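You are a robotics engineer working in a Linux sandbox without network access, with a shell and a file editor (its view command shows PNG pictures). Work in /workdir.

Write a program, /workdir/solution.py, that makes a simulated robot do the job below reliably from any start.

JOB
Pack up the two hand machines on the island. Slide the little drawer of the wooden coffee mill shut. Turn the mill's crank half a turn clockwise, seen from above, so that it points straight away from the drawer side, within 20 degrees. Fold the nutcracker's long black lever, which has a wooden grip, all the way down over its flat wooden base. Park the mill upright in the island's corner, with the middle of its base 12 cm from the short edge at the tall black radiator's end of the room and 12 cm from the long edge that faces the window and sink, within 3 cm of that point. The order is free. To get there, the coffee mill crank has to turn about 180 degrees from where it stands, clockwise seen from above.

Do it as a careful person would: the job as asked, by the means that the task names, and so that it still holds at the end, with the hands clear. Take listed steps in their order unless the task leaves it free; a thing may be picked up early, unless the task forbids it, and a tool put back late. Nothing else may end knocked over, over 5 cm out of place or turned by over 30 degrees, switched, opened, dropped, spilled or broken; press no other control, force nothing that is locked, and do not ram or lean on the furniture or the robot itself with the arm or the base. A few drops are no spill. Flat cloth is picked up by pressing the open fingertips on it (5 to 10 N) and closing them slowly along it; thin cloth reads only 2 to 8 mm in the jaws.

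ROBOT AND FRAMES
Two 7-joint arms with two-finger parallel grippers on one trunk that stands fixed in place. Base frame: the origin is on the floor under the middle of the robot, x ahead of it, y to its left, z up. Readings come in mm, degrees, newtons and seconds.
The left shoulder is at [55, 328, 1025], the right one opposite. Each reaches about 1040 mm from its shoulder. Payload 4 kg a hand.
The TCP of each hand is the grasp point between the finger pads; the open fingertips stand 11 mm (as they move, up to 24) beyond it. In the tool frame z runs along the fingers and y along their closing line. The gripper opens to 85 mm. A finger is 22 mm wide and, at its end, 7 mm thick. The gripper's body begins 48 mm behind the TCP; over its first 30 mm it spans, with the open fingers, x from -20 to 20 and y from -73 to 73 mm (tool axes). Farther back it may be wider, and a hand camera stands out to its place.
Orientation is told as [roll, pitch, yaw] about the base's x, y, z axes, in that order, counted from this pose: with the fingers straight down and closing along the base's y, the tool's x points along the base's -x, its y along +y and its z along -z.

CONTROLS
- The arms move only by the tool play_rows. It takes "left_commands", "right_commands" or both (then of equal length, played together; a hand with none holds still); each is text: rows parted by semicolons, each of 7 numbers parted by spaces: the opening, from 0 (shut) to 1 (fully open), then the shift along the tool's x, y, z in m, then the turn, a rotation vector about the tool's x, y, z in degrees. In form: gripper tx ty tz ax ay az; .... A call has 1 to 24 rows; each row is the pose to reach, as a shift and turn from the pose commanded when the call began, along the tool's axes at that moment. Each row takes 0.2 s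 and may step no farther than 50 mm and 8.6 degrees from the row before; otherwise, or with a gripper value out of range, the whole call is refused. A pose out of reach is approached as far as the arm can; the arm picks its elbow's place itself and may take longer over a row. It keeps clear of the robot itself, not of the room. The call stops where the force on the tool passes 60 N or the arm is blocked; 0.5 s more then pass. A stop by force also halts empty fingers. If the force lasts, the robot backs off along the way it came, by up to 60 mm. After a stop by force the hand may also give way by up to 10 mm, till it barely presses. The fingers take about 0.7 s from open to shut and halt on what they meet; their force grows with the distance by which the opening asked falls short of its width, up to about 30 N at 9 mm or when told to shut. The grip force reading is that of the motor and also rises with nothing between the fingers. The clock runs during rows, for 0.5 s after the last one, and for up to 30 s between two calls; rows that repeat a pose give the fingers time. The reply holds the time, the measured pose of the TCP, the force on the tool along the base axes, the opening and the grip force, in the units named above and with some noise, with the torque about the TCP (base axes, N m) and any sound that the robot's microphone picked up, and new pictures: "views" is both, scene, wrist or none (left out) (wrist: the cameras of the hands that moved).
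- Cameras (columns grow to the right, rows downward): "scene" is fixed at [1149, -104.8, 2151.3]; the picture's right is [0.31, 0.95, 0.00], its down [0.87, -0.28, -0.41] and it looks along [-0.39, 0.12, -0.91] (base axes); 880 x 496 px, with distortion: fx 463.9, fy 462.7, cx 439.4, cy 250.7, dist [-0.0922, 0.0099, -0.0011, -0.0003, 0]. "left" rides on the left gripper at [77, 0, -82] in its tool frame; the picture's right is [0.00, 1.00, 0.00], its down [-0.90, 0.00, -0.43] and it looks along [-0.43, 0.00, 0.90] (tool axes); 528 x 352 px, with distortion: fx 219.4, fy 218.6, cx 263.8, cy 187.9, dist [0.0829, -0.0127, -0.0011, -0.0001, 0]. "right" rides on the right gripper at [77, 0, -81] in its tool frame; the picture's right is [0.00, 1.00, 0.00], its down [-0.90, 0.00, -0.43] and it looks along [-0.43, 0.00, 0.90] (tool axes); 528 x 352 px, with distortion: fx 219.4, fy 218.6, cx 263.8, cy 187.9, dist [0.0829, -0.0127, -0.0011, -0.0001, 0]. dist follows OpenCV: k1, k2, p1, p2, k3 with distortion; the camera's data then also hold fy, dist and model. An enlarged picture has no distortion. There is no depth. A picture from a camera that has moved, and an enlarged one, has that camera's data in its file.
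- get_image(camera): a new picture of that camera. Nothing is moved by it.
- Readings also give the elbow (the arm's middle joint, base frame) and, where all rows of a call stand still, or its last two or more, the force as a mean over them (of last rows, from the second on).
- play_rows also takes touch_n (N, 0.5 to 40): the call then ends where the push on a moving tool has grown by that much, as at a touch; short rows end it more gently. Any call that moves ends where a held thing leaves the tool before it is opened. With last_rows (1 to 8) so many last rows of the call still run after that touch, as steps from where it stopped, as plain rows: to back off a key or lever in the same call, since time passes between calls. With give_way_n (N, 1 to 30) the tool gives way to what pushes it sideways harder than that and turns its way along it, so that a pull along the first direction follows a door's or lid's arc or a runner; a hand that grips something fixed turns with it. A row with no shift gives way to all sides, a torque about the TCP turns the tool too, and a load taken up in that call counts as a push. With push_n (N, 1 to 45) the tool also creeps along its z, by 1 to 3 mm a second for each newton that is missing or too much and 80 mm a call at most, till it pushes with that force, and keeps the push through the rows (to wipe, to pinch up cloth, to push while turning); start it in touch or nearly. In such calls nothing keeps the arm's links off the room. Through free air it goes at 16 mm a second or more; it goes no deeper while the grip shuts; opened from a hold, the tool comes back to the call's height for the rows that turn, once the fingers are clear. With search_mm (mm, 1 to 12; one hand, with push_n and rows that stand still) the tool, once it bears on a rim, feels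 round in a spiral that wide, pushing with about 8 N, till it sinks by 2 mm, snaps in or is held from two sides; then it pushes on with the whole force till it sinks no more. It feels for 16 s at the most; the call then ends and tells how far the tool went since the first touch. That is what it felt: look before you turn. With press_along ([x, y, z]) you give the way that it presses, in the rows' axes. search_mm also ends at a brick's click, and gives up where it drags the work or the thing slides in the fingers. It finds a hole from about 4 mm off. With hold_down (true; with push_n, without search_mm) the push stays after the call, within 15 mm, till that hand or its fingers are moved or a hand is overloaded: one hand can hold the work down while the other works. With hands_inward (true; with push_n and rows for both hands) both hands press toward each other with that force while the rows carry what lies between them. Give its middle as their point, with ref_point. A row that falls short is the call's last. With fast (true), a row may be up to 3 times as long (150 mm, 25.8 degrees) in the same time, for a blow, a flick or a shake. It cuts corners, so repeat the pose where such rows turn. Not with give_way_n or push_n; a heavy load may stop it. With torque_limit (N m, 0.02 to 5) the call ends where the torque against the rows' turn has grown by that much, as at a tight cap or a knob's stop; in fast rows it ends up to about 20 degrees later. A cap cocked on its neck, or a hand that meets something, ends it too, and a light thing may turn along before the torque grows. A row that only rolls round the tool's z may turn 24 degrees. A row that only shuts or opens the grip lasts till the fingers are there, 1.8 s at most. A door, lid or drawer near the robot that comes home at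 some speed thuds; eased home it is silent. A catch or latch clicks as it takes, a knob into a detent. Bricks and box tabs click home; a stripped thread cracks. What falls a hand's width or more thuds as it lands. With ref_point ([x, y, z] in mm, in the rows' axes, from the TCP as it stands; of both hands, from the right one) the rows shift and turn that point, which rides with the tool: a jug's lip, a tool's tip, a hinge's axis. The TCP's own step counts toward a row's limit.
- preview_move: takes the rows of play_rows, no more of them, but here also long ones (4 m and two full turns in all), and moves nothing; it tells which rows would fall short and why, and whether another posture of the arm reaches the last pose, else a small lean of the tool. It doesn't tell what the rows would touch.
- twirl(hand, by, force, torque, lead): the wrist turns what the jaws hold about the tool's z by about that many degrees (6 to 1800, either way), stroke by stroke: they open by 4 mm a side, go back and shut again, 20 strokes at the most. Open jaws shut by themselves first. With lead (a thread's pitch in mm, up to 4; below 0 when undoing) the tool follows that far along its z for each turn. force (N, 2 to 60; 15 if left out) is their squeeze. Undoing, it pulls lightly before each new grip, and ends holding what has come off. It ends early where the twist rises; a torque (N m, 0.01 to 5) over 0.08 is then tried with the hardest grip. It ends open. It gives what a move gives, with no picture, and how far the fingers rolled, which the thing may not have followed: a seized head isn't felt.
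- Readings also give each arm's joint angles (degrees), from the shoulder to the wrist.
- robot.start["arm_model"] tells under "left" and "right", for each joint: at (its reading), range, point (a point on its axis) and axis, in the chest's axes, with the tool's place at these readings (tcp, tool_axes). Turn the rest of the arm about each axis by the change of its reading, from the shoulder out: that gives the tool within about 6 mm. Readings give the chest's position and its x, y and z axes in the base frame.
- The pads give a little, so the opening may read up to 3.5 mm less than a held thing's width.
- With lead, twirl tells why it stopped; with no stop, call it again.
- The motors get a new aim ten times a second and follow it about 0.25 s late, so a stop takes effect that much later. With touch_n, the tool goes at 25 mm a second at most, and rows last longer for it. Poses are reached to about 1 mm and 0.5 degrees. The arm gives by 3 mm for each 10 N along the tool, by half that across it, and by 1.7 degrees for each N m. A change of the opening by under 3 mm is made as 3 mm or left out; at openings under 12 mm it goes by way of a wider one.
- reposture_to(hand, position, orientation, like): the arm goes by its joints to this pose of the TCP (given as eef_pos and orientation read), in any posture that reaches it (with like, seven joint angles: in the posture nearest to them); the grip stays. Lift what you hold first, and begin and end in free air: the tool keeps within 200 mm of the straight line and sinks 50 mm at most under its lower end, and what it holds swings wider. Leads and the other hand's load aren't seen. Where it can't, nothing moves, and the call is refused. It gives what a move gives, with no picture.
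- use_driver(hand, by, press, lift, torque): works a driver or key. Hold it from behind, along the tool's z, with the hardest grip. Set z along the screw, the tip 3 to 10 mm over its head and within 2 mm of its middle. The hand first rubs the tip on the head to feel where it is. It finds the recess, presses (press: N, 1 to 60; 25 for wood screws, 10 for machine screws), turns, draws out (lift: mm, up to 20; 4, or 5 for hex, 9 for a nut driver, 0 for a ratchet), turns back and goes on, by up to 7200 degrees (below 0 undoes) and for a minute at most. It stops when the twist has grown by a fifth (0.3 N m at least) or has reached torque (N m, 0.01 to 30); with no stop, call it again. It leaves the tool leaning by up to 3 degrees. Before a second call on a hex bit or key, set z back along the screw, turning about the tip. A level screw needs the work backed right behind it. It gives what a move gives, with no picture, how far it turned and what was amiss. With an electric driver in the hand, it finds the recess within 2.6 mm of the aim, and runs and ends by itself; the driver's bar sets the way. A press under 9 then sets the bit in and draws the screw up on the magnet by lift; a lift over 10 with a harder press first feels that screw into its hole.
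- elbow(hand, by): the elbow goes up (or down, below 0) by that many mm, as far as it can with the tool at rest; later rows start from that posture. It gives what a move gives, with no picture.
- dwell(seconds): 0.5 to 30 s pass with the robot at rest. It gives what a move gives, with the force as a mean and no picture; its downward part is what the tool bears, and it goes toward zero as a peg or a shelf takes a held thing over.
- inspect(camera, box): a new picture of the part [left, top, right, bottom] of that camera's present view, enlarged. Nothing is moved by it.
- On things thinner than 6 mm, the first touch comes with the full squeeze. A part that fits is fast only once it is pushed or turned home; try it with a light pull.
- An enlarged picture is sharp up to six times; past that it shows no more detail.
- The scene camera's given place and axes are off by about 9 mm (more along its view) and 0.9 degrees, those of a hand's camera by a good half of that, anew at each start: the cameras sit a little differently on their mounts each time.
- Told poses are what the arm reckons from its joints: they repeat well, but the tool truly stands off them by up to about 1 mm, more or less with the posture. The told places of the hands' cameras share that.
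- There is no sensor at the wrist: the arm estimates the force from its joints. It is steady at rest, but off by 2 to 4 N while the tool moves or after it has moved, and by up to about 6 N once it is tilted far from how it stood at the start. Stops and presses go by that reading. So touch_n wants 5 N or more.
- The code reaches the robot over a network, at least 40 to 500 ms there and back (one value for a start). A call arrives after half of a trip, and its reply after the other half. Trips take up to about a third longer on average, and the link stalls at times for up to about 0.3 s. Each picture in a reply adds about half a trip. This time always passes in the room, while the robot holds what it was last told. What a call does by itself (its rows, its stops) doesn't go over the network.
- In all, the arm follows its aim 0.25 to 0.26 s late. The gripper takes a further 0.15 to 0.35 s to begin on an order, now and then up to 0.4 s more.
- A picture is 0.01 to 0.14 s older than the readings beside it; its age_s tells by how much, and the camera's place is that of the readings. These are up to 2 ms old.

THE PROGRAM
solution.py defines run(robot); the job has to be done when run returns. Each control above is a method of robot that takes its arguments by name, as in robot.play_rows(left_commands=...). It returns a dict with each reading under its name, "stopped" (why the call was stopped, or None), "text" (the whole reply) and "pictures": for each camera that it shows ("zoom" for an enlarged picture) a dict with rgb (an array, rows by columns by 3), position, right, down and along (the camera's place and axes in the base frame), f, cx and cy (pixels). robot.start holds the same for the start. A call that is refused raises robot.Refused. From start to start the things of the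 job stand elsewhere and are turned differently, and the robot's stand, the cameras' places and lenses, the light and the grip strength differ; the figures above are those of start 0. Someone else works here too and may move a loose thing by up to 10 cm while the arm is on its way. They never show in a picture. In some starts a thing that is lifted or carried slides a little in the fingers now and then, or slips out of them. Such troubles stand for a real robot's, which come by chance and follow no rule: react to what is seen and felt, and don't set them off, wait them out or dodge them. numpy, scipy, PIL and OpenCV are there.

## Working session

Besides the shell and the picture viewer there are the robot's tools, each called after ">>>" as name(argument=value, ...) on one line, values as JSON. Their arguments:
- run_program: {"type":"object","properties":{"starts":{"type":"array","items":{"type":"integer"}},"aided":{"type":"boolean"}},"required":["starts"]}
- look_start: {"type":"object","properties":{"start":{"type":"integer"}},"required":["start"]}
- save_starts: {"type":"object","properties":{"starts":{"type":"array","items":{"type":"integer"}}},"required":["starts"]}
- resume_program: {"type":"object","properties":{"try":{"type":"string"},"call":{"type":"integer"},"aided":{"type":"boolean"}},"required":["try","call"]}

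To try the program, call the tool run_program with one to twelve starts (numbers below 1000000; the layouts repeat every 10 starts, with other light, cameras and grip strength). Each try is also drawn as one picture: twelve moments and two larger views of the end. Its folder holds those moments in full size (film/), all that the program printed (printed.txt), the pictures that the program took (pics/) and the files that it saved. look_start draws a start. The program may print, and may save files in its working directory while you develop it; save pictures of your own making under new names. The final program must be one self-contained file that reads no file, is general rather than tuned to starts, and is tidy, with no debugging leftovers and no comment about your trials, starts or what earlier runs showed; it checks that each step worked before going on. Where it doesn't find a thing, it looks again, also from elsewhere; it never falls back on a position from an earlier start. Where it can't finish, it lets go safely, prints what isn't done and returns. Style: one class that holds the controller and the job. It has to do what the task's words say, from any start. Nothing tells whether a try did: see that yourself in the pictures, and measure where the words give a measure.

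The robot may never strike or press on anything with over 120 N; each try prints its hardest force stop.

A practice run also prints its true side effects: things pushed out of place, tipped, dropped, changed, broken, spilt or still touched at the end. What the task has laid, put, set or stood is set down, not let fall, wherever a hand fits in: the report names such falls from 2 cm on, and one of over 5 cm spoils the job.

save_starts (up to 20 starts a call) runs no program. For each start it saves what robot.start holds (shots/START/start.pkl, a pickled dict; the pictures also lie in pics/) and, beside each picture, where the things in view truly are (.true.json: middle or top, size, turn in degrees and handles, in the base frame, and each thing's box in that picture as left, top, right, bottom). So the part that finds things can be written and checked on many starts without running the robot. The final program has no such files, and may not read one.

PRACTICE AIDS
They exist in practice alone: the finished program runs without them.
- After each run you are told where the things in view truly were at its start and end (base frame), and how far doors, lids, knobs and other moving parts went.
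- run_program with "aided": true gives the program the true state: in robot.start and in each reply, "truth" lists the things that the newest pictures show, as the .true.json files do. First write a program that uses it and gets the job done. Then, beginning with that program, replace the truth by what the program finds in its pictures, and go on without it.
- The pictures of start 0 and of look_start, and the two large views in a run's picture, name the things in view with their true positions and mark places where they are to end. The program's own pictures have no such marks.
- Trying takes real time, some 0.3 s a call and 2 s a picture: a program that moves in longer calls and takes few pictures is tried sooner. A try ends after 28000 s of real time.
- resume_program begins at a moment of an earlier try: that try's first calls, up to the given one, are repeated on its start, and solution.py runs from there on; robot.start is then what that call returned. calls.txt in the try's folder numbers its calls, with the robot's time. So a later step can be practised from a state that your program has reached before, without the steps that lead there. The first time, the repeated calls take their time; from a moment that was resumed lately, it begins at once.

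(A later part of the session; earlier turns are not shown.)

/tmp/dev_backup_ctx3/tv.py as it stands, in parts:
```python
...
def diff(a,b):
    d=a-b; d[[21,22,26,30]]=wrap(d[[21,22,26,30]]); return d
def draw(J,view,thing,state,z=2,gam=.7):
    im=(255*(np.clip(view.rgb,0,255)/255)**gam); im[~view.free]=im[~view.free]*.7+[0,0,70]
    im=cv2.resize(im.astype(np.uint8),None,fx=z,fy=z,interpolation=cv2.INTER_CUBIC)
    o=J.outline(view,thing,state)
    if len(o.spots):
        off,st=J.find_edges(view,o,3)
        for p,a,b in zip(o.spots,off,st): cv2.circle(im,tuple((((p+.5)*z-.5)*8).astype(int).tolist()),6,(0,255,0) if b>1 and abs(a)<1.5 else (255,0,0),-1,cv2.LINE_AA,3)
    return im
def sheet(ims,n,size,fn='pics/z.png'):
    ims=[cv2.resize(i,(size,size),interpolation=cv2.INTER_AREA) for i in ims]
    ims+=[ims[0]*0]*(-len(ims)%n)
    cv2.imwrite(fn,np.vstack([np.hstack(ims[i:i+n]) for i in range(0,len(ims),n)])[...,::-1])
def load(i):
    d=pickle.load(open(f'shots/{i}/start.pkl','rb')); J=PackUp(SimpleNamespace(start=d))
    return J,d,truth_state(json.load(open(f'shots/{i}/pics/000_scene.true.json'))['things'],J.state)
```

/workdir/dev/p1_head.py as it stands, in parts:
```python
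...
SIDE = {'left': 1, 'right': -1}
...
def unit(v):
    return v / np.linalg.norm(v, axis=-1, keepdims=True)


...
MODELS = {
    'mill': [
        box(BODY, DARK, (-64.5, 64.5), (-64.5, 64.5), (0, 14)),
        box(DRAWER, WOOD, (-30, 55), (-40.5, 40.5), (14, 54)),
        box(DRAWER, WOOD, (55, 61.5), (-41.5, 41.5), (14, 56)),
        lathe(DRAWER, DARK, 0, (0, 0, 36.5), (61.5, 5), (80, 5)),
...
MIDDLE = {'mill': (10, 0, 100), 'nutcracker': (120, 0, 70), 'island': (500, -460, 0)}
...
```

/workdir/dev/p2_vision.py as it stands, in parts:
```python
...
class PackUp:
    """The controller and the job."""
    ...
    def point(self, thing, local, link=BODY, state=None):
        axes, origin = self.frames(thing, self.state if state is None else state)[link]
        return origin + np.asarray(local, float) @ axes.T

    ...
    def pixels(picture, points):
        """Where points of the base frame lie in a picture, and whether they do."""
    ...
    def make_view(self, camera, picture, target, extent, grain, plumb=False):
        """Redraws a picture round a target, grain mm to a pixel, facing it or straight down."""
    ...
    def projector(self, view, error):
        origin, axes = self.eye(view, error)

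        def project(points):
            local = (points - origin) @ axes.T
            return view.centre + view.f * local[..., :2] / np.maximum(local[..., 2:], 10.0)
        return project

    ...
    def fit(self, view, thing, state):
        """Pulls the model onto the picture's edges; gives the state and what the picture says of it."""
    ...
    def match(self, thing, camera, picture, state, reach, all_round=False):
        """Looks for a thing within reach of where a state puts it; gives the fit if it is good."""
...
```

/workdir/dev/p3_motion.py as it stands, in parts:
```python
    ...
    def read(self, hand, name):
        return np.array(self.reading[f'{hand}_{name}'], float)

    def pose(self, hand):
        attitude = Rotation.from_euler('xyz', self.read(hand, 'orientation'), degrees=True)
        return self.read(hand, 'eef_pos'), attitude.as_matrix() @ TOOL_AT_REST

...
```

```bash
cd /workdir && cat > /tmp/q1.py <<'E'
exec(open('/workdir/dev/tv.py').read())
S=pickle.load(open('runs/016_start6/shots.pkl','rb'))
print(len(S))
k=[i for i,s in enumerate(S) if s[1]=='scene' and abs(s[5]['time_s']-230)<1.5][0]
th,cam,pic,st,cov,rd,T=S[k]
J=PackUp(SimpleNamespace(start=rd)); J.state=st.copy(); J.covariance=cov.copy(); J.known=set(MODELS)
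middle=J.point(th,MIDDLE[th]); depth=np.linalg.norm(middle-pic['position']); grain=max(1,.8*depth/pic['f'])
view=J.make_view(cam,pic,middle,170,grain)
f0=J.fit(view,th,st); print(k,f0.share,f0.count,f0.merit,diff(f0.state,T)[19:24],{l:(a.sum(),len(a)) for l,a in f0.agrees.items()})
f1=J.match(th,cam,pic,st,0); print(f1.share,f1.count,f1.merit,diff(f1.state,T)[19:24],{l:(a.sum(),len(a)) for l,a in f1.agrees.items()})
sheet([draw(J,view,th,f0.state),draw(J,f1.view,th,f1.state)],2,600)
E
python /tmp/q1.py
```

```text
87
20 0.7554347826086957 139 28.599999999999994 [ 0.7 -1.5 -0.2 -0.2 -0.3] {'body': (np.int64(42), 52), 'hopper': (np.int64(20), 28), 'crank': (np.int64(0), 10), 'drawer': (np.int64(77), 94)}
0.7942857142857143 139 34.0 [  0.7  -1.9  -0.3 -34.6  -0.4] {'body': (np.int64(41), 52), 'hopper': (np.int64(17), 27), 'crank': (np.int64(2), 2), 'drawer': (np.int64(79), 94)}
```

View /workdir/pics/z.png

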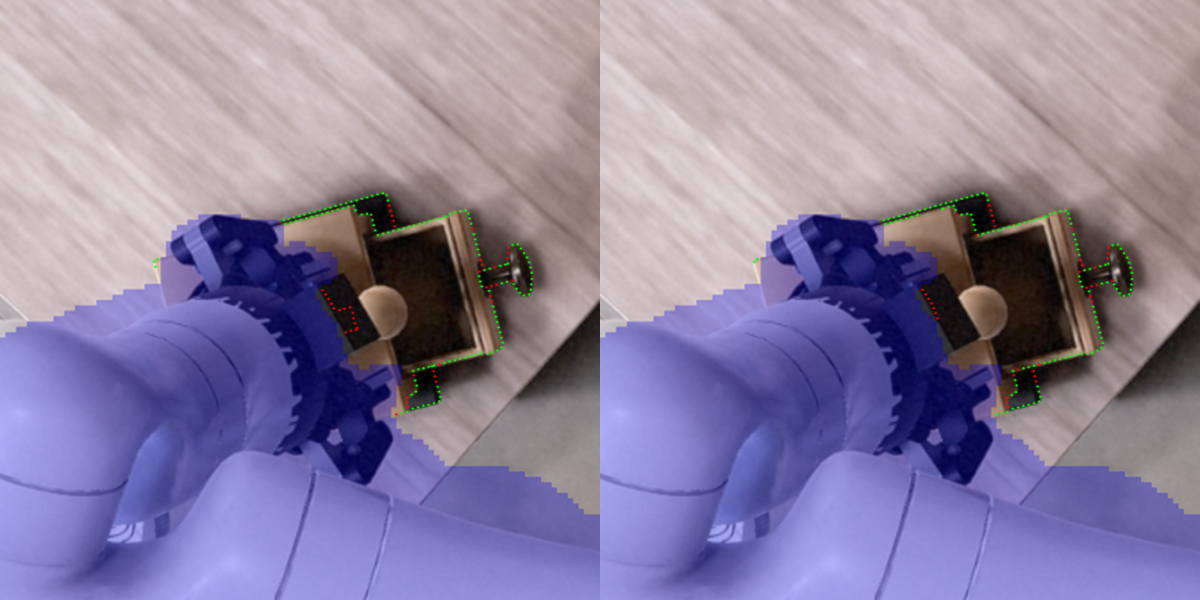

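```bash
cd /workdir && cat >> /tmp/q1.py <<'E'
def show(k,hand):
    th,cam,pic,st,cov,rd,T=S[k]
    J=PackUp(SimpleNamespace(start=rd)); J.state=st.copy(); J.covariance=cov.copy(); J.known=set(MODELS)
    p,a=J.pose(hand); mid=p+a@[50,0,-80]
    view=J.make_view(cam,pic,mid,110,.5)
    pr=J.projector(view,st[0:6]); im=(255*(np.clip(view.rgb,0,255)/255)**.5).astype(np.uint8)
    dn,al=np.array([-.9,0,-.43]),np.array([-.43,0,.9]); c=np.array([77,0,-82.])
    C=np.array([c+x*dn+[0,y,0]+z*al for x in(-21,21) for y in(-21,21) for z in(0,-23)])
    P=pr(p+C@a.T).round().astype(int)
    for i in range(8):
        for b in(1,2,4):
            if not i&b: cv2.line(im,tuple(P[i].tolist()),tuple(P[i|b].tolist()),(0,255,0),1)
    cv2.circle(im,tuple(pr(p).round().astype(int).tolist()),3,(255,0,0),-1)
    return im
ks=[i for i,s in enumerate(S) if s[1]=='scene'][4:11]
sheet([show(k,'left') for k in ks[:6]],3,440)
E
python /tmp/q1.py
```

```text
87
20 0.7554347826086957 139 28.599999999999994 [ 0.7 -1.5 -0.2 -0.2 -0.3] {'body': (np.int64(42), 52), 'hopper': (np.int64(20), 28), 'crank': (np.int64(0), 10), 'drawer': (np.int64(77), 94)}
0.7942857142857143 139 34.0 [  0.7  -1.9  -0.3 -34.6  -0.4] {'body': (np.int64(41), 52), 'hopper': (np.int64(17), 27), 'crank': (np.int64(2), 2), 'drawer': (np.int64(79), 94)}
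```

View /workdir/pics/z.png

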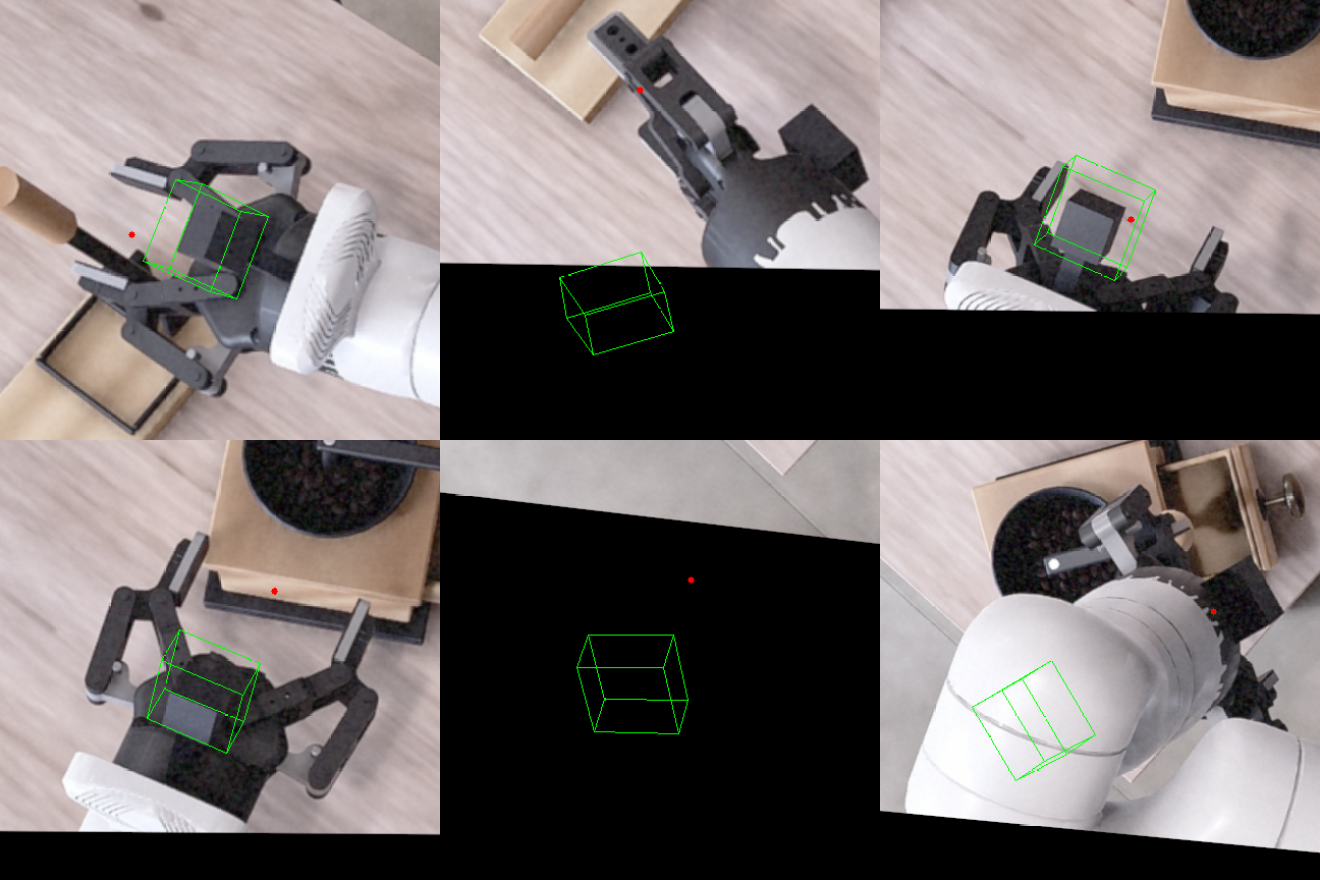

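```bash
cd /workdir && cat > /tmp/q2.py <<'E'
exec(open('/workdir/dev/tv.py').read())
import glob
out=[]
for f in sorted(glob.glob('runs/01[2-6]*/shots.pkl')):
    S=pickle.load(open(f,'rb')); seen=set()
    for k,(th,cam,pic,st,cov,rd,T) in enumerate(S):
        if cam!='scene': continue
        J=PackUp(SimpleNamespace(start=rd)); J.state=st.copy()
        for hand in SIDE:
            p,a=J.pose(hand); pts=p+np.array([[-60,0,-100],[-90,0,-130],[-90,0,-60],[0,0,-100]])@a.T
            if not J.pixels(pic,pts)[2].all(): continue
            d=unit(pic['position']-pts[0])@a
            key=tuple((d*4).round())
            if d[0]>.35 or key in seen: continue
            seen.add(key); out.append((f,k,hand,d,th,cam,pic,st,cov,rd))
print(len(out))
for o in out: print(o[:4],(o[3]*100).round())
pickle.dump(out,open('/tmp/blk.pkl','wb'))
E
python /tmp/q2.py
```

```text
26
('runs/012_start0/shots.pkl', 5, 'right', array([-0.5, -0.5, -0.7])) [-49. -53. -69.]
('runs/012_start0/shots.pkl', 29, 'right', array([ 0.1,  0.6, -0.8])) [  7.  58. -81.]
('runs/012_start0/shots.pkl', 64, 'right', array([-0.6, -0.2, -0.8])) [-57. -17. -80.]
('runs/012_start7/shots.pkl', 5, 'right', array([-0.5, -0.5, -0.7])) [-48. -51. -71.]
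('runs/012_start7/shots.pkl', 22, 'right', array([-1. , -0.2, -0.2])) [-96. -20. -21.]
('runs/012_start7/shots.pkl', 27, 'right', array([-0.9, -0.2, -0.4])) [-88. -22. -42.]
('runs/012_start7/shots.pkl', 32, 'right', array([-0.8, -0.2, -0.6])) [-81. -20. -55.]
('runs/012_start7/shots.pkl', 47, 'right', array([-0.6, -0.3, -0.8])) [-58. -31. -75.]
('runs/012_start7/shots.pkl', 55, 'right', array([-0.6, -0.4, -0.7])) [-63. -36. -69.]
('runs/012_start7/shots.pkl', 85, 'right', array([-0.7, -0.4, -0.6])) [-68. -41. -61.]
('runs/016_start3/shots.pkl', 5, 'right', array([-0.4, -0.3, -0.9])) [-43. -26. -86.]
('runs/016_start3/shots.pkl', 7, 'right', array([-0.9,  0.3, -0.4])) [-89.  29. -35.]
('runs/016_start3/shots.pkl', 9, 'right', array([-0.9,  0.2, -0.4])) [-89.  24. -38.]
('runs/016_start3/shots.pkl', 25, 'right', array([-0.4,  0.4, -0.8])) [-41.  40. -82.]
('runs/016_start3/shots.pkl', 27, 'right', array([-0.4,  0.4, -0.8])) [-37.  37. -85.]
('runs/016_start3/shots.pkl', 31, 'right', array([ 0.1, -0.4, -0.9])) [  9. -38. -92.]
('runs/016_start3/shots.pkl', 33, 'right', array([-0.1, -0.3, -0.9])) [-13. -33. -93.]
('runs/016_start3/shots.pkl', 35, 'right', array([ 0.1, -0.4, -0.9])) [  6. -36. -93.]
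('runs/016_start6/shots.pkl', 3, 'left', array([ 0.,  0., -1.])) [   5.    4. -100.]
('runs/016_start6/shots.pkl', 10, 'left', array([ 0.2,  0.8, -0.5])) [ 22.  84. -50.]
('runs/016_start6/shots.pkl', 18, 'left', array([-0.2,  0. , -1. ])) [-22.   3. -97.]
('runs/016_start7/shots.pkl', 5, 'right', array([-0.5, -0.5, -0.7])) [-48. -52. -71.]
('runs/016_start7/shots.pkl', 25, 'right', array([-0.1,  0.5, -0.9])) [-14.  46. -88.]
('runs/016_start7/shots.pkl', 27, 'right', array([-0. ,  0.4, -0.9])) [ -4.  40. -92.]
('runs/016_start8/shots.pkl', 5, 'right', array([-0.5,  0.1, -0.8])) [-53.   9. -84.]
('runs/016_start8/shots.pkl', 21, 'right', array([ 0.2, -0.3, -0.9])) [ 16. -33. -93.]
```

```bash
cd /workdir && cat > /tmp/q3.py <<'E'
exec(open('/workdir/dev/tv.py').read())
out=pickle.load(open('/tmp/blk.pkl','rb'))
B=eval(sys.argv[1])
def show(o):
    f,k,hand,d,th,cam,pic,st,cov,rd=o
    J=PackUp(SimpleNamespace(start=rd)); J.state=st.copy(); J.covariance=cov.copy(); J.known=set(MODELS)
    p,a=J.pose(hand); mid=p+a@[-30,0,-95]
    view=J.make_view(cam,pic,mid,90,.4)
    pr=J.projector(view,st[0:6]); im=(255*(np.clip(view.rgb,0,255)/255)**.45).astype(np.uint8)
    C=np.array([[x,y,z] for x in B[0] for y in B[1] for z in B[2]],float)
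    P=pr(p+C@a.T).round().astype(int)
    for i in range(8):
        for b in(1,2,4):
            if not i&b: cv2.line(im,tuple(P[i].tolist()),tuple(P[i|b].tolist()),(0,255,0),1)
    cv2.circle(im,tuple(pr(p).round().astype(int).tolist()),3,(255,0,0),-1)
    return im
sheet([show(out[i]) for i in (4,11,19,1,6,18)],3,440)
E
python /tmp/q3.py "[(-70,-35),(-20,20),(-130,-95)]"
```

```text
(no output)
```

View /workdir/pics/z.png

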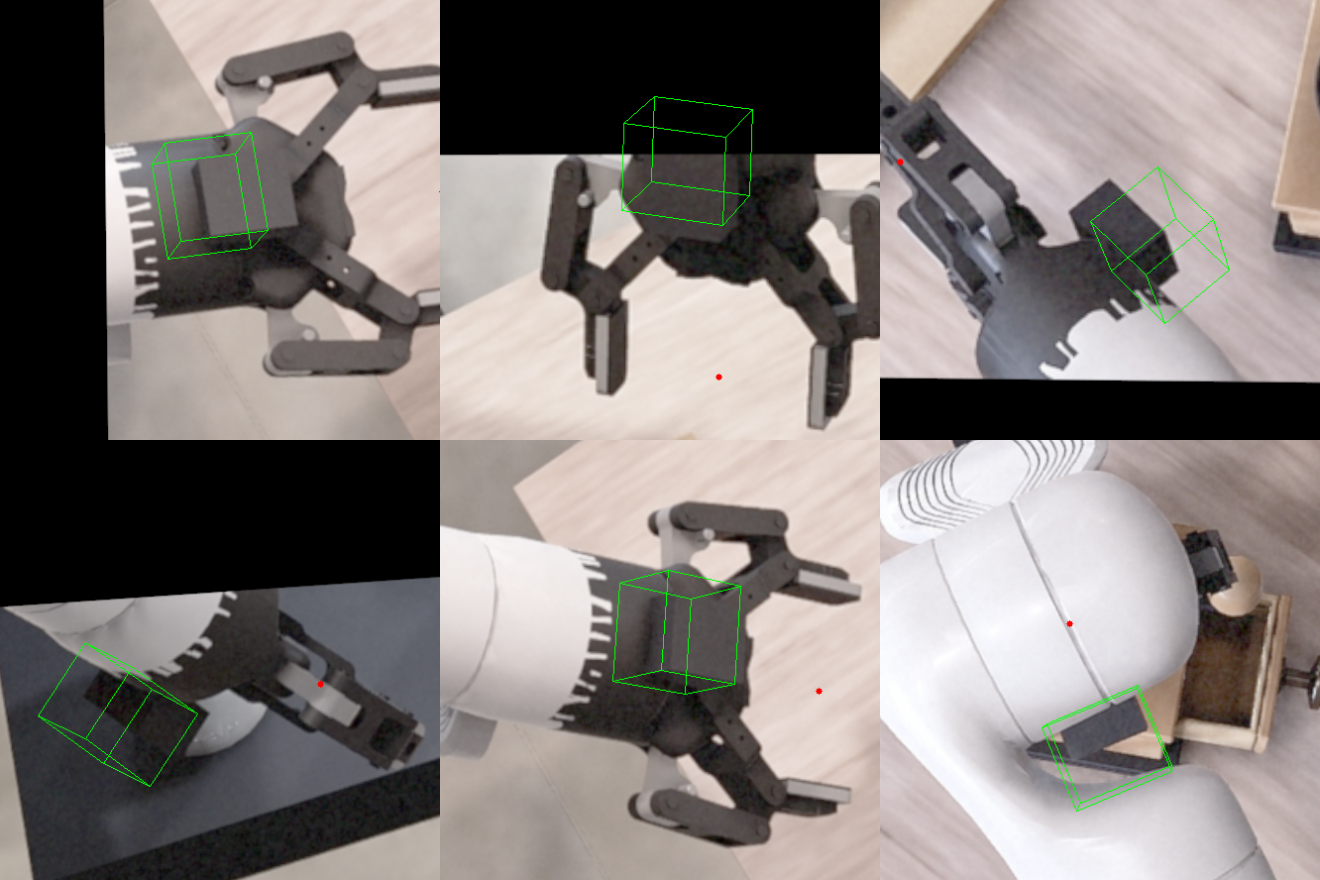

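```bash
cd /workdir && python /tmp/q3.py "[(-58,-35),(-15,15),(-117,-82)]"; grep -n "" runs/016_start8/calls.txt | sed -n 100,125p | cut -c1-150
```

```text
100:100 254.1 s preview_move
101:101 262.1 s play_rows
102:102 263.2 s dwell
103:103 263.2 s get_image
104:104 264.1 s inspect
105:105 268.9 s play_rows
106:106 270.4 s play_rows
107:107 271.8 s play_rows
108:108 284.3 s play_rows
109:109 296.5 s play_rows
110:110 299.0 s play_rows
111:111 300.9 s play_rows
112:112 302.1 s play_rows
113:113 304.1 s play_rows
114:114 305.2 s dwell
115:115 309.6 s play_rows
116:116 312.7 s play_rows
117:117 313.9 s play_rows
118:118 314.9 s dwell
119:119 315.0 s get_image
120:120 317.0 s inspect
121:121 325.1 s reposture_to
122:122 328.1 s reposture_to
123:123 331.4 s reposture_to
124:124 334.5 s reposture_to
125:125 335.5 s dwell
```

View /workdir/pics/z.png

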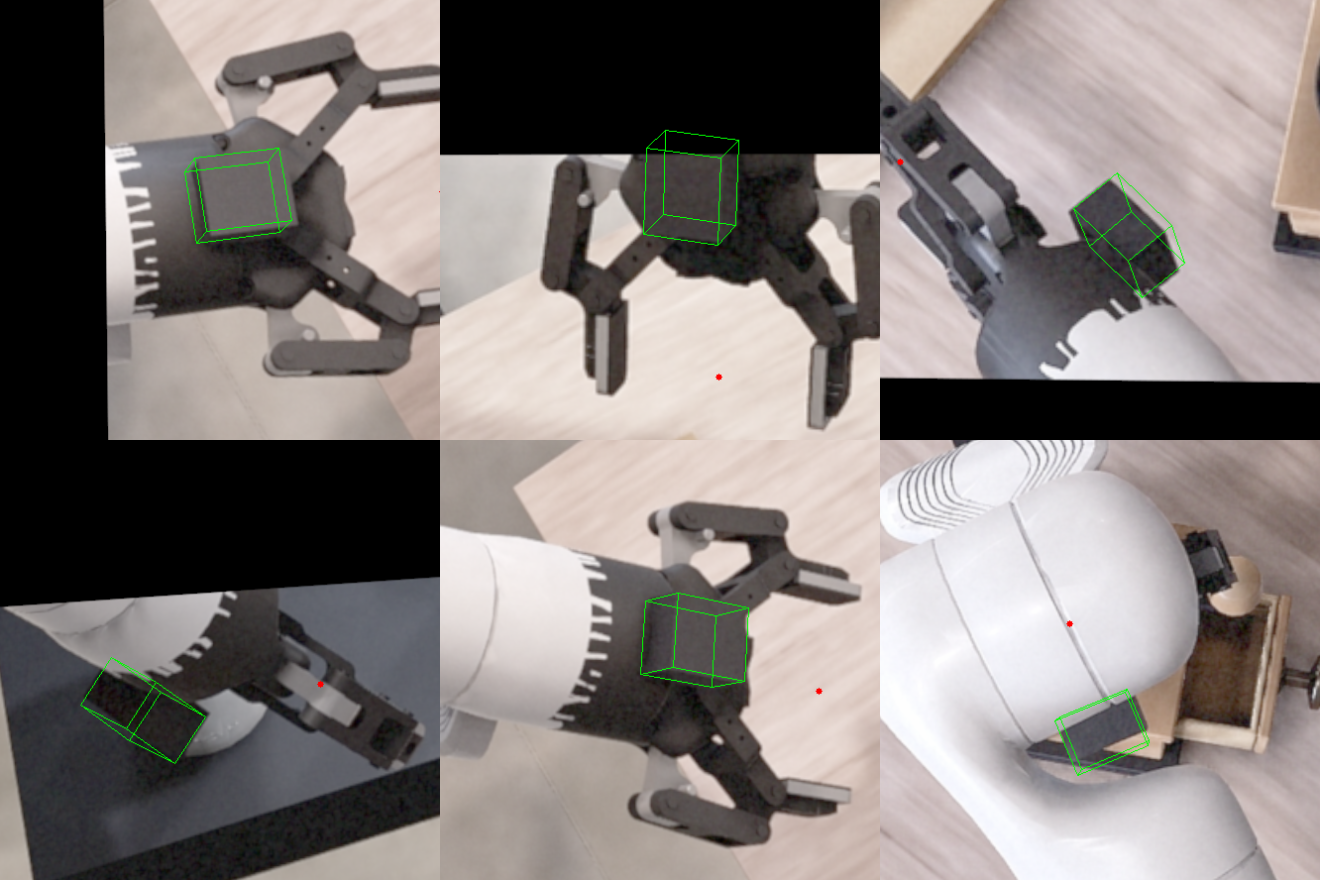

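```bash
cd /workdir && cat > solution.py <<'E'
import numpy as np
from scipy.spatial.transform import Rotation
np.set_printoptions(precision=1,suppress=True)
def run(robot):
    r=robot.start
    A=Rotation.from_euler('xyz',r['left_orientation'],degrees=True).as_matrix()@np.diag([-1.,1,-1])
    def show(t,r):
        m=[x for x in r.get('truth') or [] if x['name']=='coffee mill']
        print(t,'%.0f'%r['time_s'],np.array(r['left_eef_pos']),np.array(r['left_wrist_force']),r['left_finger_gap'],m and (m[0]['centre'][:2],m[0]['tilt']))
    def mv(d,g,n):
        v=A.T@np.array(d)/1000
        return robot.play_rows(left_commands='; '.join('%.3f %.5f %.5f %.5f 0 0 0'%(g,*(v*k/n)) for k in range(1,n+1)))
    show('s',r)
    show('dn',mv([0,0,-14],0,7))
    for k in range(8): show('dw',robot.dwell(seconds=1))
    show('op',mv([0,0,0],1,3))
    for k in range(3): show('dw',robot.dwell(seconds=1))
E
```

```text
(no output)
```

>>> resume_program(try="016_start8", call=110, aided=true)

```text
start 8: the program ran to its end; ended at 320 s after 13 calls; force stops 0; side effects: mill is still touched; picture: runs/017_start8/film.png
truly, at the start (base frame, mm): coffee mill drawer middle [578.0, -155.0, 945.0], slid to 50.0 (shut 0.0, open 70.0); coffee mill crank middle [573.0, -141.0, 1098.0], turned to 90.0 degrees (shut 0.0, open 360.0); nutcracker lever middle [823.0, -294.0, 1112.0], turned to 74.9 degrees (shut 75.0, open 0.0); coffee mill middle [555.0, -84.0, 985.0], turned 18.0 degrees; island far end top [898.0, -49.0, 910.0], turned 45.0 degrees
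truly, at the end (base frame, mm): coffee mill drawer middle [998.0, 420.0, 945.0], slid to 61.4 (shut 0.0, open 70.0); coffee mill crank middle [997.0, 294.0, 1102.0], turned to 216.3 degrees (shut 0.0, open 360.0); nutcracker lever middle [901.0, -217.0, 967.0], turned to -0.0 degrees (shut 75.0, open 0.0); coffee mill middle [964.0, 343.0, 988.0], turned 156.0 degrees; island far end top [898.0, -49.0, 910.0], turned 45.0 degrees
truly, parts that move: coffee mill drawer slides from 0 (shut) to 70 (open) mm: 50 at the start, 49.9 to 61.4 on the way, 61.4 at the end; coffee mill crank turns from 0 (shut) to 360 (open) degrees: 90 at the start, 89.7 to 219.1 on the way, 216.3 at the end; nutcracker lever turns from 75 (shut) to 0 (open) degrees: 74.9 at the start, -0 to 74.9 on the way, -0 at the end
s 299 [ 968.7  350.9 1030.6] [ -3.   -0.7 -12.5] 76.5 ([966.0, 346.0], 6)
dn 301 [ 968.2  352.3 1030.5] [ -3.3  -0.2 -12.5] 76.5 ([966.0, 346.0], 6)
dw 302 [ 968.2  352.2 1030.4] [ -3.5  -0.1 -12. ] 76.5 ([966.0, 346.0], 6)
dw 304 [ 968.2  352.2 1030.4] [ -3.4   0.1 -12.2] 76.5 ([966.0, 346.0], 6)
dw 306 [ 968.2  352.2 1030.4] [ -3.3  -0.2 -12.1] 76.5 ([966.0, 346.0], 6)
dw 307 [ 968.2  352.2 1030.4] [ -3.5  -0.2 -12. ] 76.5 ([966.0, 346.0], 6)
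dw 309 [ 968.2  352.2 1030.4] [ -3.5  -0.2 -12.3] 76.5 ([966.0, 346.0], 6)
dw 310 [ 968.2  352.2 1030.4] [ -3.3  -0.2 -12.1] 76.5 ([966.0, 346.0], 6)
dw 312 [ 968.2  352.2 1030.4] [ -3.3  -0.1 -12.3] 76.5 ([966.0, 346.0], 6)
dw 313 [ 968.2  352.2 1030.4] [ -3.3  -0.2 -12.2] 76.5 ([966.0, 346.0], 6)
op 315 [ 966.7  347.7 1035.9] [-9.7 -3.4 -4. ] 85.2 ([964.0, 343.0], 2)
dw 317 [ 966.7  347.7 1036. ] [-9.7 -3.5 -4.3] 85.2 ([964.0, 343.0], 2)
dw 318 [ 966.7  347.7 1035.9] [-9.6 -3.4 -4.3] 85.2 ([964.0, 343.0], 2)
dw 320 [ 966.7  347.7 1035.9] [-9.5 -3.5 -4.3] 85.2 ([964.0, 343.0], 2)
```

```bash
cd /workdir && python - <<'E'
s=open('solution.py').read()
i=s.index("    show('dn'")
open('solution.py','w').write(s[:i]+'''    show('dn',mv([0,0,-14],0,7))
    for k in range(8):
        r=mv([0,0,-4],0,3); show('d4',r)
        if r['left_wrist_force'][2]>-2: break
    show('op',mv([0,0,0],1,3))
    for k in range(2): show('st',mv([0,0,0],1,8))
    for k in range(3): show('bk',mv(-25*A[:,2],1,4))
''')
E
```

```text
(no output)
```

>>> resume_program(try="016_start8", call=110, aided=true)

```text
start 8: the program ran to its end; ended at 318 s after 11 calls; force stops 0; side effects: none; picture: runs/018_start8/film.png
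truly, at the start (base frame, mm): coffee mill drawer middle [578.0, -155.0, 945.0], slid to 50.0 (shut 0.0, open 70.0); coffee mill crank middle [573.0, -141.0, 1098.0], turned to 90.0 degrees (shut 0.0, open 360.0); nutcracker lever middle [823.0, -294.0, 1112.0], turned to 74.9 degrees (shut 75.0, open 0.0); coffee mill middle [555.0, -84.0, 985.0], turned 18.0 degrees; island far end top [898.0, -49.0, 910.0], turned 45.0 degrees
truly, at the end (base frame, mm): coffee mill drawer middle [999.0, 418.0, 945.0], slid to 61.5 (shut 0.0, open 70.0); coffee mill crank middle [989.0, 287.0, 1098.0], turned to 216.7 degrees (shut 0.0, open 360.0); nutcracker lever middle [901.0, -217.0, 967.0], turned to -0.0 degrees (shut 75.0, open 0.0); coffee mill middle [961.0, 340.0, 985.0], turned 154.0 degrees; island far end top [898.0, -49.0, 910.0], turned 45.0 degrees
truly, parts that move: coffee mill drawer slides from 0 (shut) to 70 (open) mm: 50 at the start, 50 to 61.6 on the way, 61.5 at the end; coffee mill crank turns from 0 (shut) to 360 (open) degrees: 90 at the start, 90 to 216.7 on the way, 216.7 at the end; nutcracker lever turns from 75 (shut) to 0 (open) degrees: 74.9 at the start, -0 to 74.9 on the way, -0 at the end
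s 299 [ 968.7  350.9 1030.6] [ -3.   -0.7 -12.5] 76.5 ([966.0, 346.0], 6)
dn 301 [ 968.   352.3 1030.3] [ -4.6  -0.1 -11.6] 76.5 ([966.0, 346.0], 6)
d4 302 [ 967.8  351.9 1030. ] [-5.7 -0.5 -8. ] 75.9 ([966.0, 346.0], 6)
d4 303 [ 967.5  351.3 1029.7] [-8.4 -0.9 -4. ] 75.9 ([966.0, 346.0], 6)
d4 304 [ 967.1  349.6 1028.8] [-7.4 -1.8 -2.6] 75.9 ([965.0, 345.0], 5)
d4 306 [ 967.2  347.8 1026.4] [-6.1 -2.7  0.1] 75.6 ([965.0, 344.0], 3)
op 308 [ 965.8  343.  1032.9] [-4.5 -1.  -2.4] 85.2 ([963.0, 342.0], 0)
st 310 [ 965.8  343.  1032.9] [-4.3 -0.7 -2.5] 85.2 ([963.0, 342.0], 0)
st 312 [ 965.8  343.  1032.9] [-4.4 -0.8 -2.5] 85.2 ([963.0, 342.0], 0)
bk 314 [ 949.   340.  1022.9] [ 3.8 -2.3 -3.4] 85.2 ([963.0, 341.0], 0)
bk 316 [ 925.4  331.8 1022.5] [-0.2  0.6  3. ] 85.2 ([961.0, 341.0], 0)
bk 318 [ 903.8  319.7 1024.1] [-0.6 -0.4 -1.8] 85.2 ([961.0, 340.0], 0)
```

```bash
cd /workdir && for s in 7 3 6; do echo == $s; awk '/PLAN/{p=/hopper/; c=0; if(p)print} p&&/close_in/{c=1} p&&c' runs/016_start$s/log.txt | sed 's/ T \[/ [/; s/  */ /g' | cut -c1-190; done
```

```text
== 7
176 PLAN ('hopper', 'right', np.int64(75)) [ 516.1 -219.1 125.4 -0.7 47.9 927.2 107.2 180.5 -0.3] from [811. -73.9 125.4 -0.7 47.9 927.2 107.2 180.5 -0.3] posture [-18.2 55.7 0. 40.6 100.3 -
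233 close_in True err [ 1.9 0.6 0.4 -0.8 -1.5]
235 play r [ 809.3 -76.7 1029.8] F [-0.4 1.7 -0.4] g 78.9 q [ -4 65 -1 47 96 -76 -69] [ 808. -75. -235. 0. 50. 924. 106. 180. -0.] (0, 910.0) 
236 play r [ 809.2 -76.8 1029.5] F [ -2.2 1.7 -10.3] g 78.9 q [ -4 65 -1 47 96 -76 -69] [ 808. -75. -235. 0. 50. 924. 106. 180. -0.] (0, 910.0) 
251 play r [ 516. -220.5 1037.2] F [ -1.1 2.4 -17.4] g 78.5 q [-26 37 1 111 104 -88 -30] [ 518. -221. -233. 0. 50. 924. 106. 180. -0.] (3, 915.0) 
253 play r [ 516.8 -221.5 1030.5] F [ 2.9 2.2 -6.2] g 77.9 q [-25 38 2 111 104 -88 -29] [ 518. -222. -233. 0. 50. 924. 106. 180. -0.] (2, 910.0) 
254 play r [ 518.2 -222.2 1029.2] F [ 5.5 0.8 -1.9] g 77.5 q [-25 39 2 111 104 -88 -28] [ 519. -222. -234. 0. 50. 924. 106. 180. -0.] (2, 910.0) 
257 play r [ 518.1 -222.9 1028.7] F [-1.3 1.8 0.1] g 85.1 q [-25 39 2 111 104 -88 -29] [ 520. -224. -234. 0. 50. 924. 106. 180. -0.] (0, 910.0) 
262 play r [ 496. -292.2 1034.7] F [0.7 1.4 0.6] g 85.1 q [-32 39 5 108 111 -95 -30] [ 519. -224. -234. 0. 50. 924. 106. 180. -0.] (0, 910.0) 
265 play r [ 470.1 -387.8 1160.4] F [0.6 3.3 0.2] g 85.1 q [ -31 20 13 82 131 -104 -62] [ 519. -224. -234. 0. 50. 924. 106. 180. -0.] (0, 910.0) 
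266 play r [ 470.2 -387.6 1159.9] F [0.5 3.3 0.2] g 85.1 q [ -31 20 13 82 131 -104 -62] [ 519. -224. -234. 0. 50. 924. 106. 180. -0.] (0, 910.0) 
267 measure mill right True ['0.87/303'] err [ 1.2 2.9 -0. -1. -1.6] sd [1.5 1.7 0.5 0.9 0.5]
267 measure mill scene True ['0.95/405'] err [ 2.3 1.2 -0. -0.8 -1.2] sd [1.1 1.3 0.3 0.4 0.4]
== 3
151 PLAN ('hopper', 'right', np.int64(240)) [ 243.6 -552.8 280.4 0.1 49.1 703.6 -504.9 135.4 0. ] from [ 484.9 -712.1 280.4 0.1 49.1 703.6 -504.9 135.4 0. ] posture [ -5.5 34. 0. 58.2 47.3 1
178 close_in True err [ 0. -0.6 0.4 0. -0.7]
180 play r [ 484.4 -710. 1026.9] F [-3.9 -2.9 0.2] g 77.5 q [ -6 54 10 74 64 93 -128] [ 484. -711. -80. 0. 50. 703. -505. 135.4 -0. ] (0, 910.0) 
182 play r [ 484.7 -710.1 1040.5] F [ -3.4 -5.3 -17.8] g 77.5 q [ -6 53 10 74 65 94 -127] [ 484. -711. -80. 0. 50. 703. -505. 135.4 -0. ] (1, 922.0) 
195 play r [ 244.5 -551.1 1039.8] F [ -1.7 -5.9 -12.9] g 83.7 q [ 10 31 4 126 52 92 -161] [ 248. -550. -79. 0.4 46.8 703. -505. 135.4 -0. ] (2, 910.0) 
198 play r [ 248.2 -550.9 1032. ] F [ 6.9 -8.4 3.6] g 80.0 q [ 10 33 4 126 52 91 -162] [ 250. -550. -79. 0.4 46.8 703. -505. 135.4 -0. ] (1, 910.0) 
200 play r [ 247.5 -550.4 1024. ] F [ 4. -4.9 -4.1] g 76.0 q [ 10 34 4 126 52 90 -163] [ 249. -549. -79. 0.4 46.8 703. -505. 135.4 -0. ] (0, 910.0) 
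202 play r [ 247.7 -550.6 1024. ] F [-4.6 -3.5 -0.5] g 85.2 q [ 10 34 4 126 52 90 -163] [ 249. -549. -79. 0.4 46.8 703. -505. 135.4 -0. ] (0, 910.0) 
207 play r [ 280.7 -487. 1033.3] F [-4. -5.5 -0.7] g 85.2 q [ 18 36 4 117 44 98 -160] [ 249. -549. -79. 0.4 46.8 703. -505. 135.4 -0. ] (0, 910.0) 
211 play r [ 306.2 -445. 1161.2] F [-2.7 -2.3 -0.4] g 85.2 q [ 16 10 2 95 36 110 -131] [ 249. -549. -79. 0.4 46.8 703. -505. 135.4 -0. ] (0, 910.0) 
212 play r [ 305.9 -444.5 1161.6] F [-2.1 -2.5 -0.7] g 85.2 q [ 16 10 2 95 36 110 -131] [ 249. -549. -79. 0.4 46.8 703. -505. 135.4 -0. ] (0, 910.0) 
213 measure mill right True ['0.93/362'] err [ 0.1 -1.1 -0.1 -0. 2.3] sd [1.3 1.4 0.4 0.6 0.5]
213 measure mill scene True ['0.91/360'] err [ 0. -0.7 -0. 0.1 1.3] sd [1. 1. 0.2 0.4 0.4]
== 6
124 PLAN ('hopper', 'left', np.int64(285)) [481.1 489.2 237.7 0.2 50.3 841.8 -37.7 90.2 -0.4] from [552.9 17.3 207.7 0.2 50.3 841.8 -37.7 90.2 -0.4] posture [-12.6 12.3 0. 91.3 128.4 -79.5 -
159 close_in True err [ 0.2 -1.6 -0.4 0.1 0.2]
161 play l [ 552.1 19. 1028.5] F [ 1.3 0.8 -1.5] g 80.0 q [ -6 39 -12 112 82 -66 -28] [ 552. 19. -152. 0. 50. 840. -38. 90. -0.] (0, 910.0) 
163 play l [ 552.2 18.4 1040.7] F [ 0.2 -0.3 -20.2] g 80.0 q [ -6 37 -12 112 83 -66 -30] [ 552. 18. -152. 0. 50. 840. -38. 90. -0.] (0, 922.0) 
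184 play l [ 480.4 489.6 1037.5] F [ 3. -1.8 -18.6] g 79.2 q [-54 38 10 110 107 -96 -29] [ 483. 487. -124. 0. 50. 840. -38. 90. -0.] (1, 918.0) 
186 play l [ 479.9 490.8 1028.2] F [ 0.4 2. -12.5] g 79.2 q [-55 40 10 110 107 -96 -28] [ 483. 488. -124. 0. 50. 840. -38. 90. -0.] (1, 910.0) 
187 play l [ 479.5 491.6 1028.1] F [ 0.5 3.2 -9.3] g 79.2 q [-55 40 10 110 107 -96 -28] [ 483. 489. -124. 0. 50. 840. -38. 90. -0.] (0, 910.0) 
190 play l [ 478.8 492.6 1027. ] F [ 1.4 -1.1 -0.4] g 85.2 q [-55 40 10 110 107 -96 -28] [ 483. 489. -124. 0. 50. 840. -38. 90. -0.] (0, 910.0) 
196 play l [ 427.7 542.7 1036.7] F [ 2.9 -1.7 -1.5] g 85.2 q [ -62 40 13 104 113 -103 -28] [ 483. 489. -124. 0. 50. 840. -38. 90. -0.] (0, 910.0) 
199 play l [ 358.2 612.9 1163.3] F [ 0.1 -1. -0.6] g 85.2 q [ -60 23 22 78 130 -111 -58] [ 483. 489. -124. 0. 50. 840. -38. 90. -0.] (0, 910.0) 
200 play l [ 357.9 612.5 1162.9] F [ 0.2 -1.2 -0.4] g 85.2 q [ -60 23 22 78 130 -111 -58] [ 483. 489. -124. 0. 50. 840. -38. 90. -0.] (0, 910.0) 
201 measure mill left True ['0.93/314'] err [ 1.4 -2.8 -0. -0.9 0.2] sd [1.6 1.5 0.5 0.8 0.5]
201 measure mill scene True ['0.91/354'] err [ 0.7 -2.1 -0.1 -1. -0.1] sd [1.1 1.1 0.2 0.7 0.4]
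```

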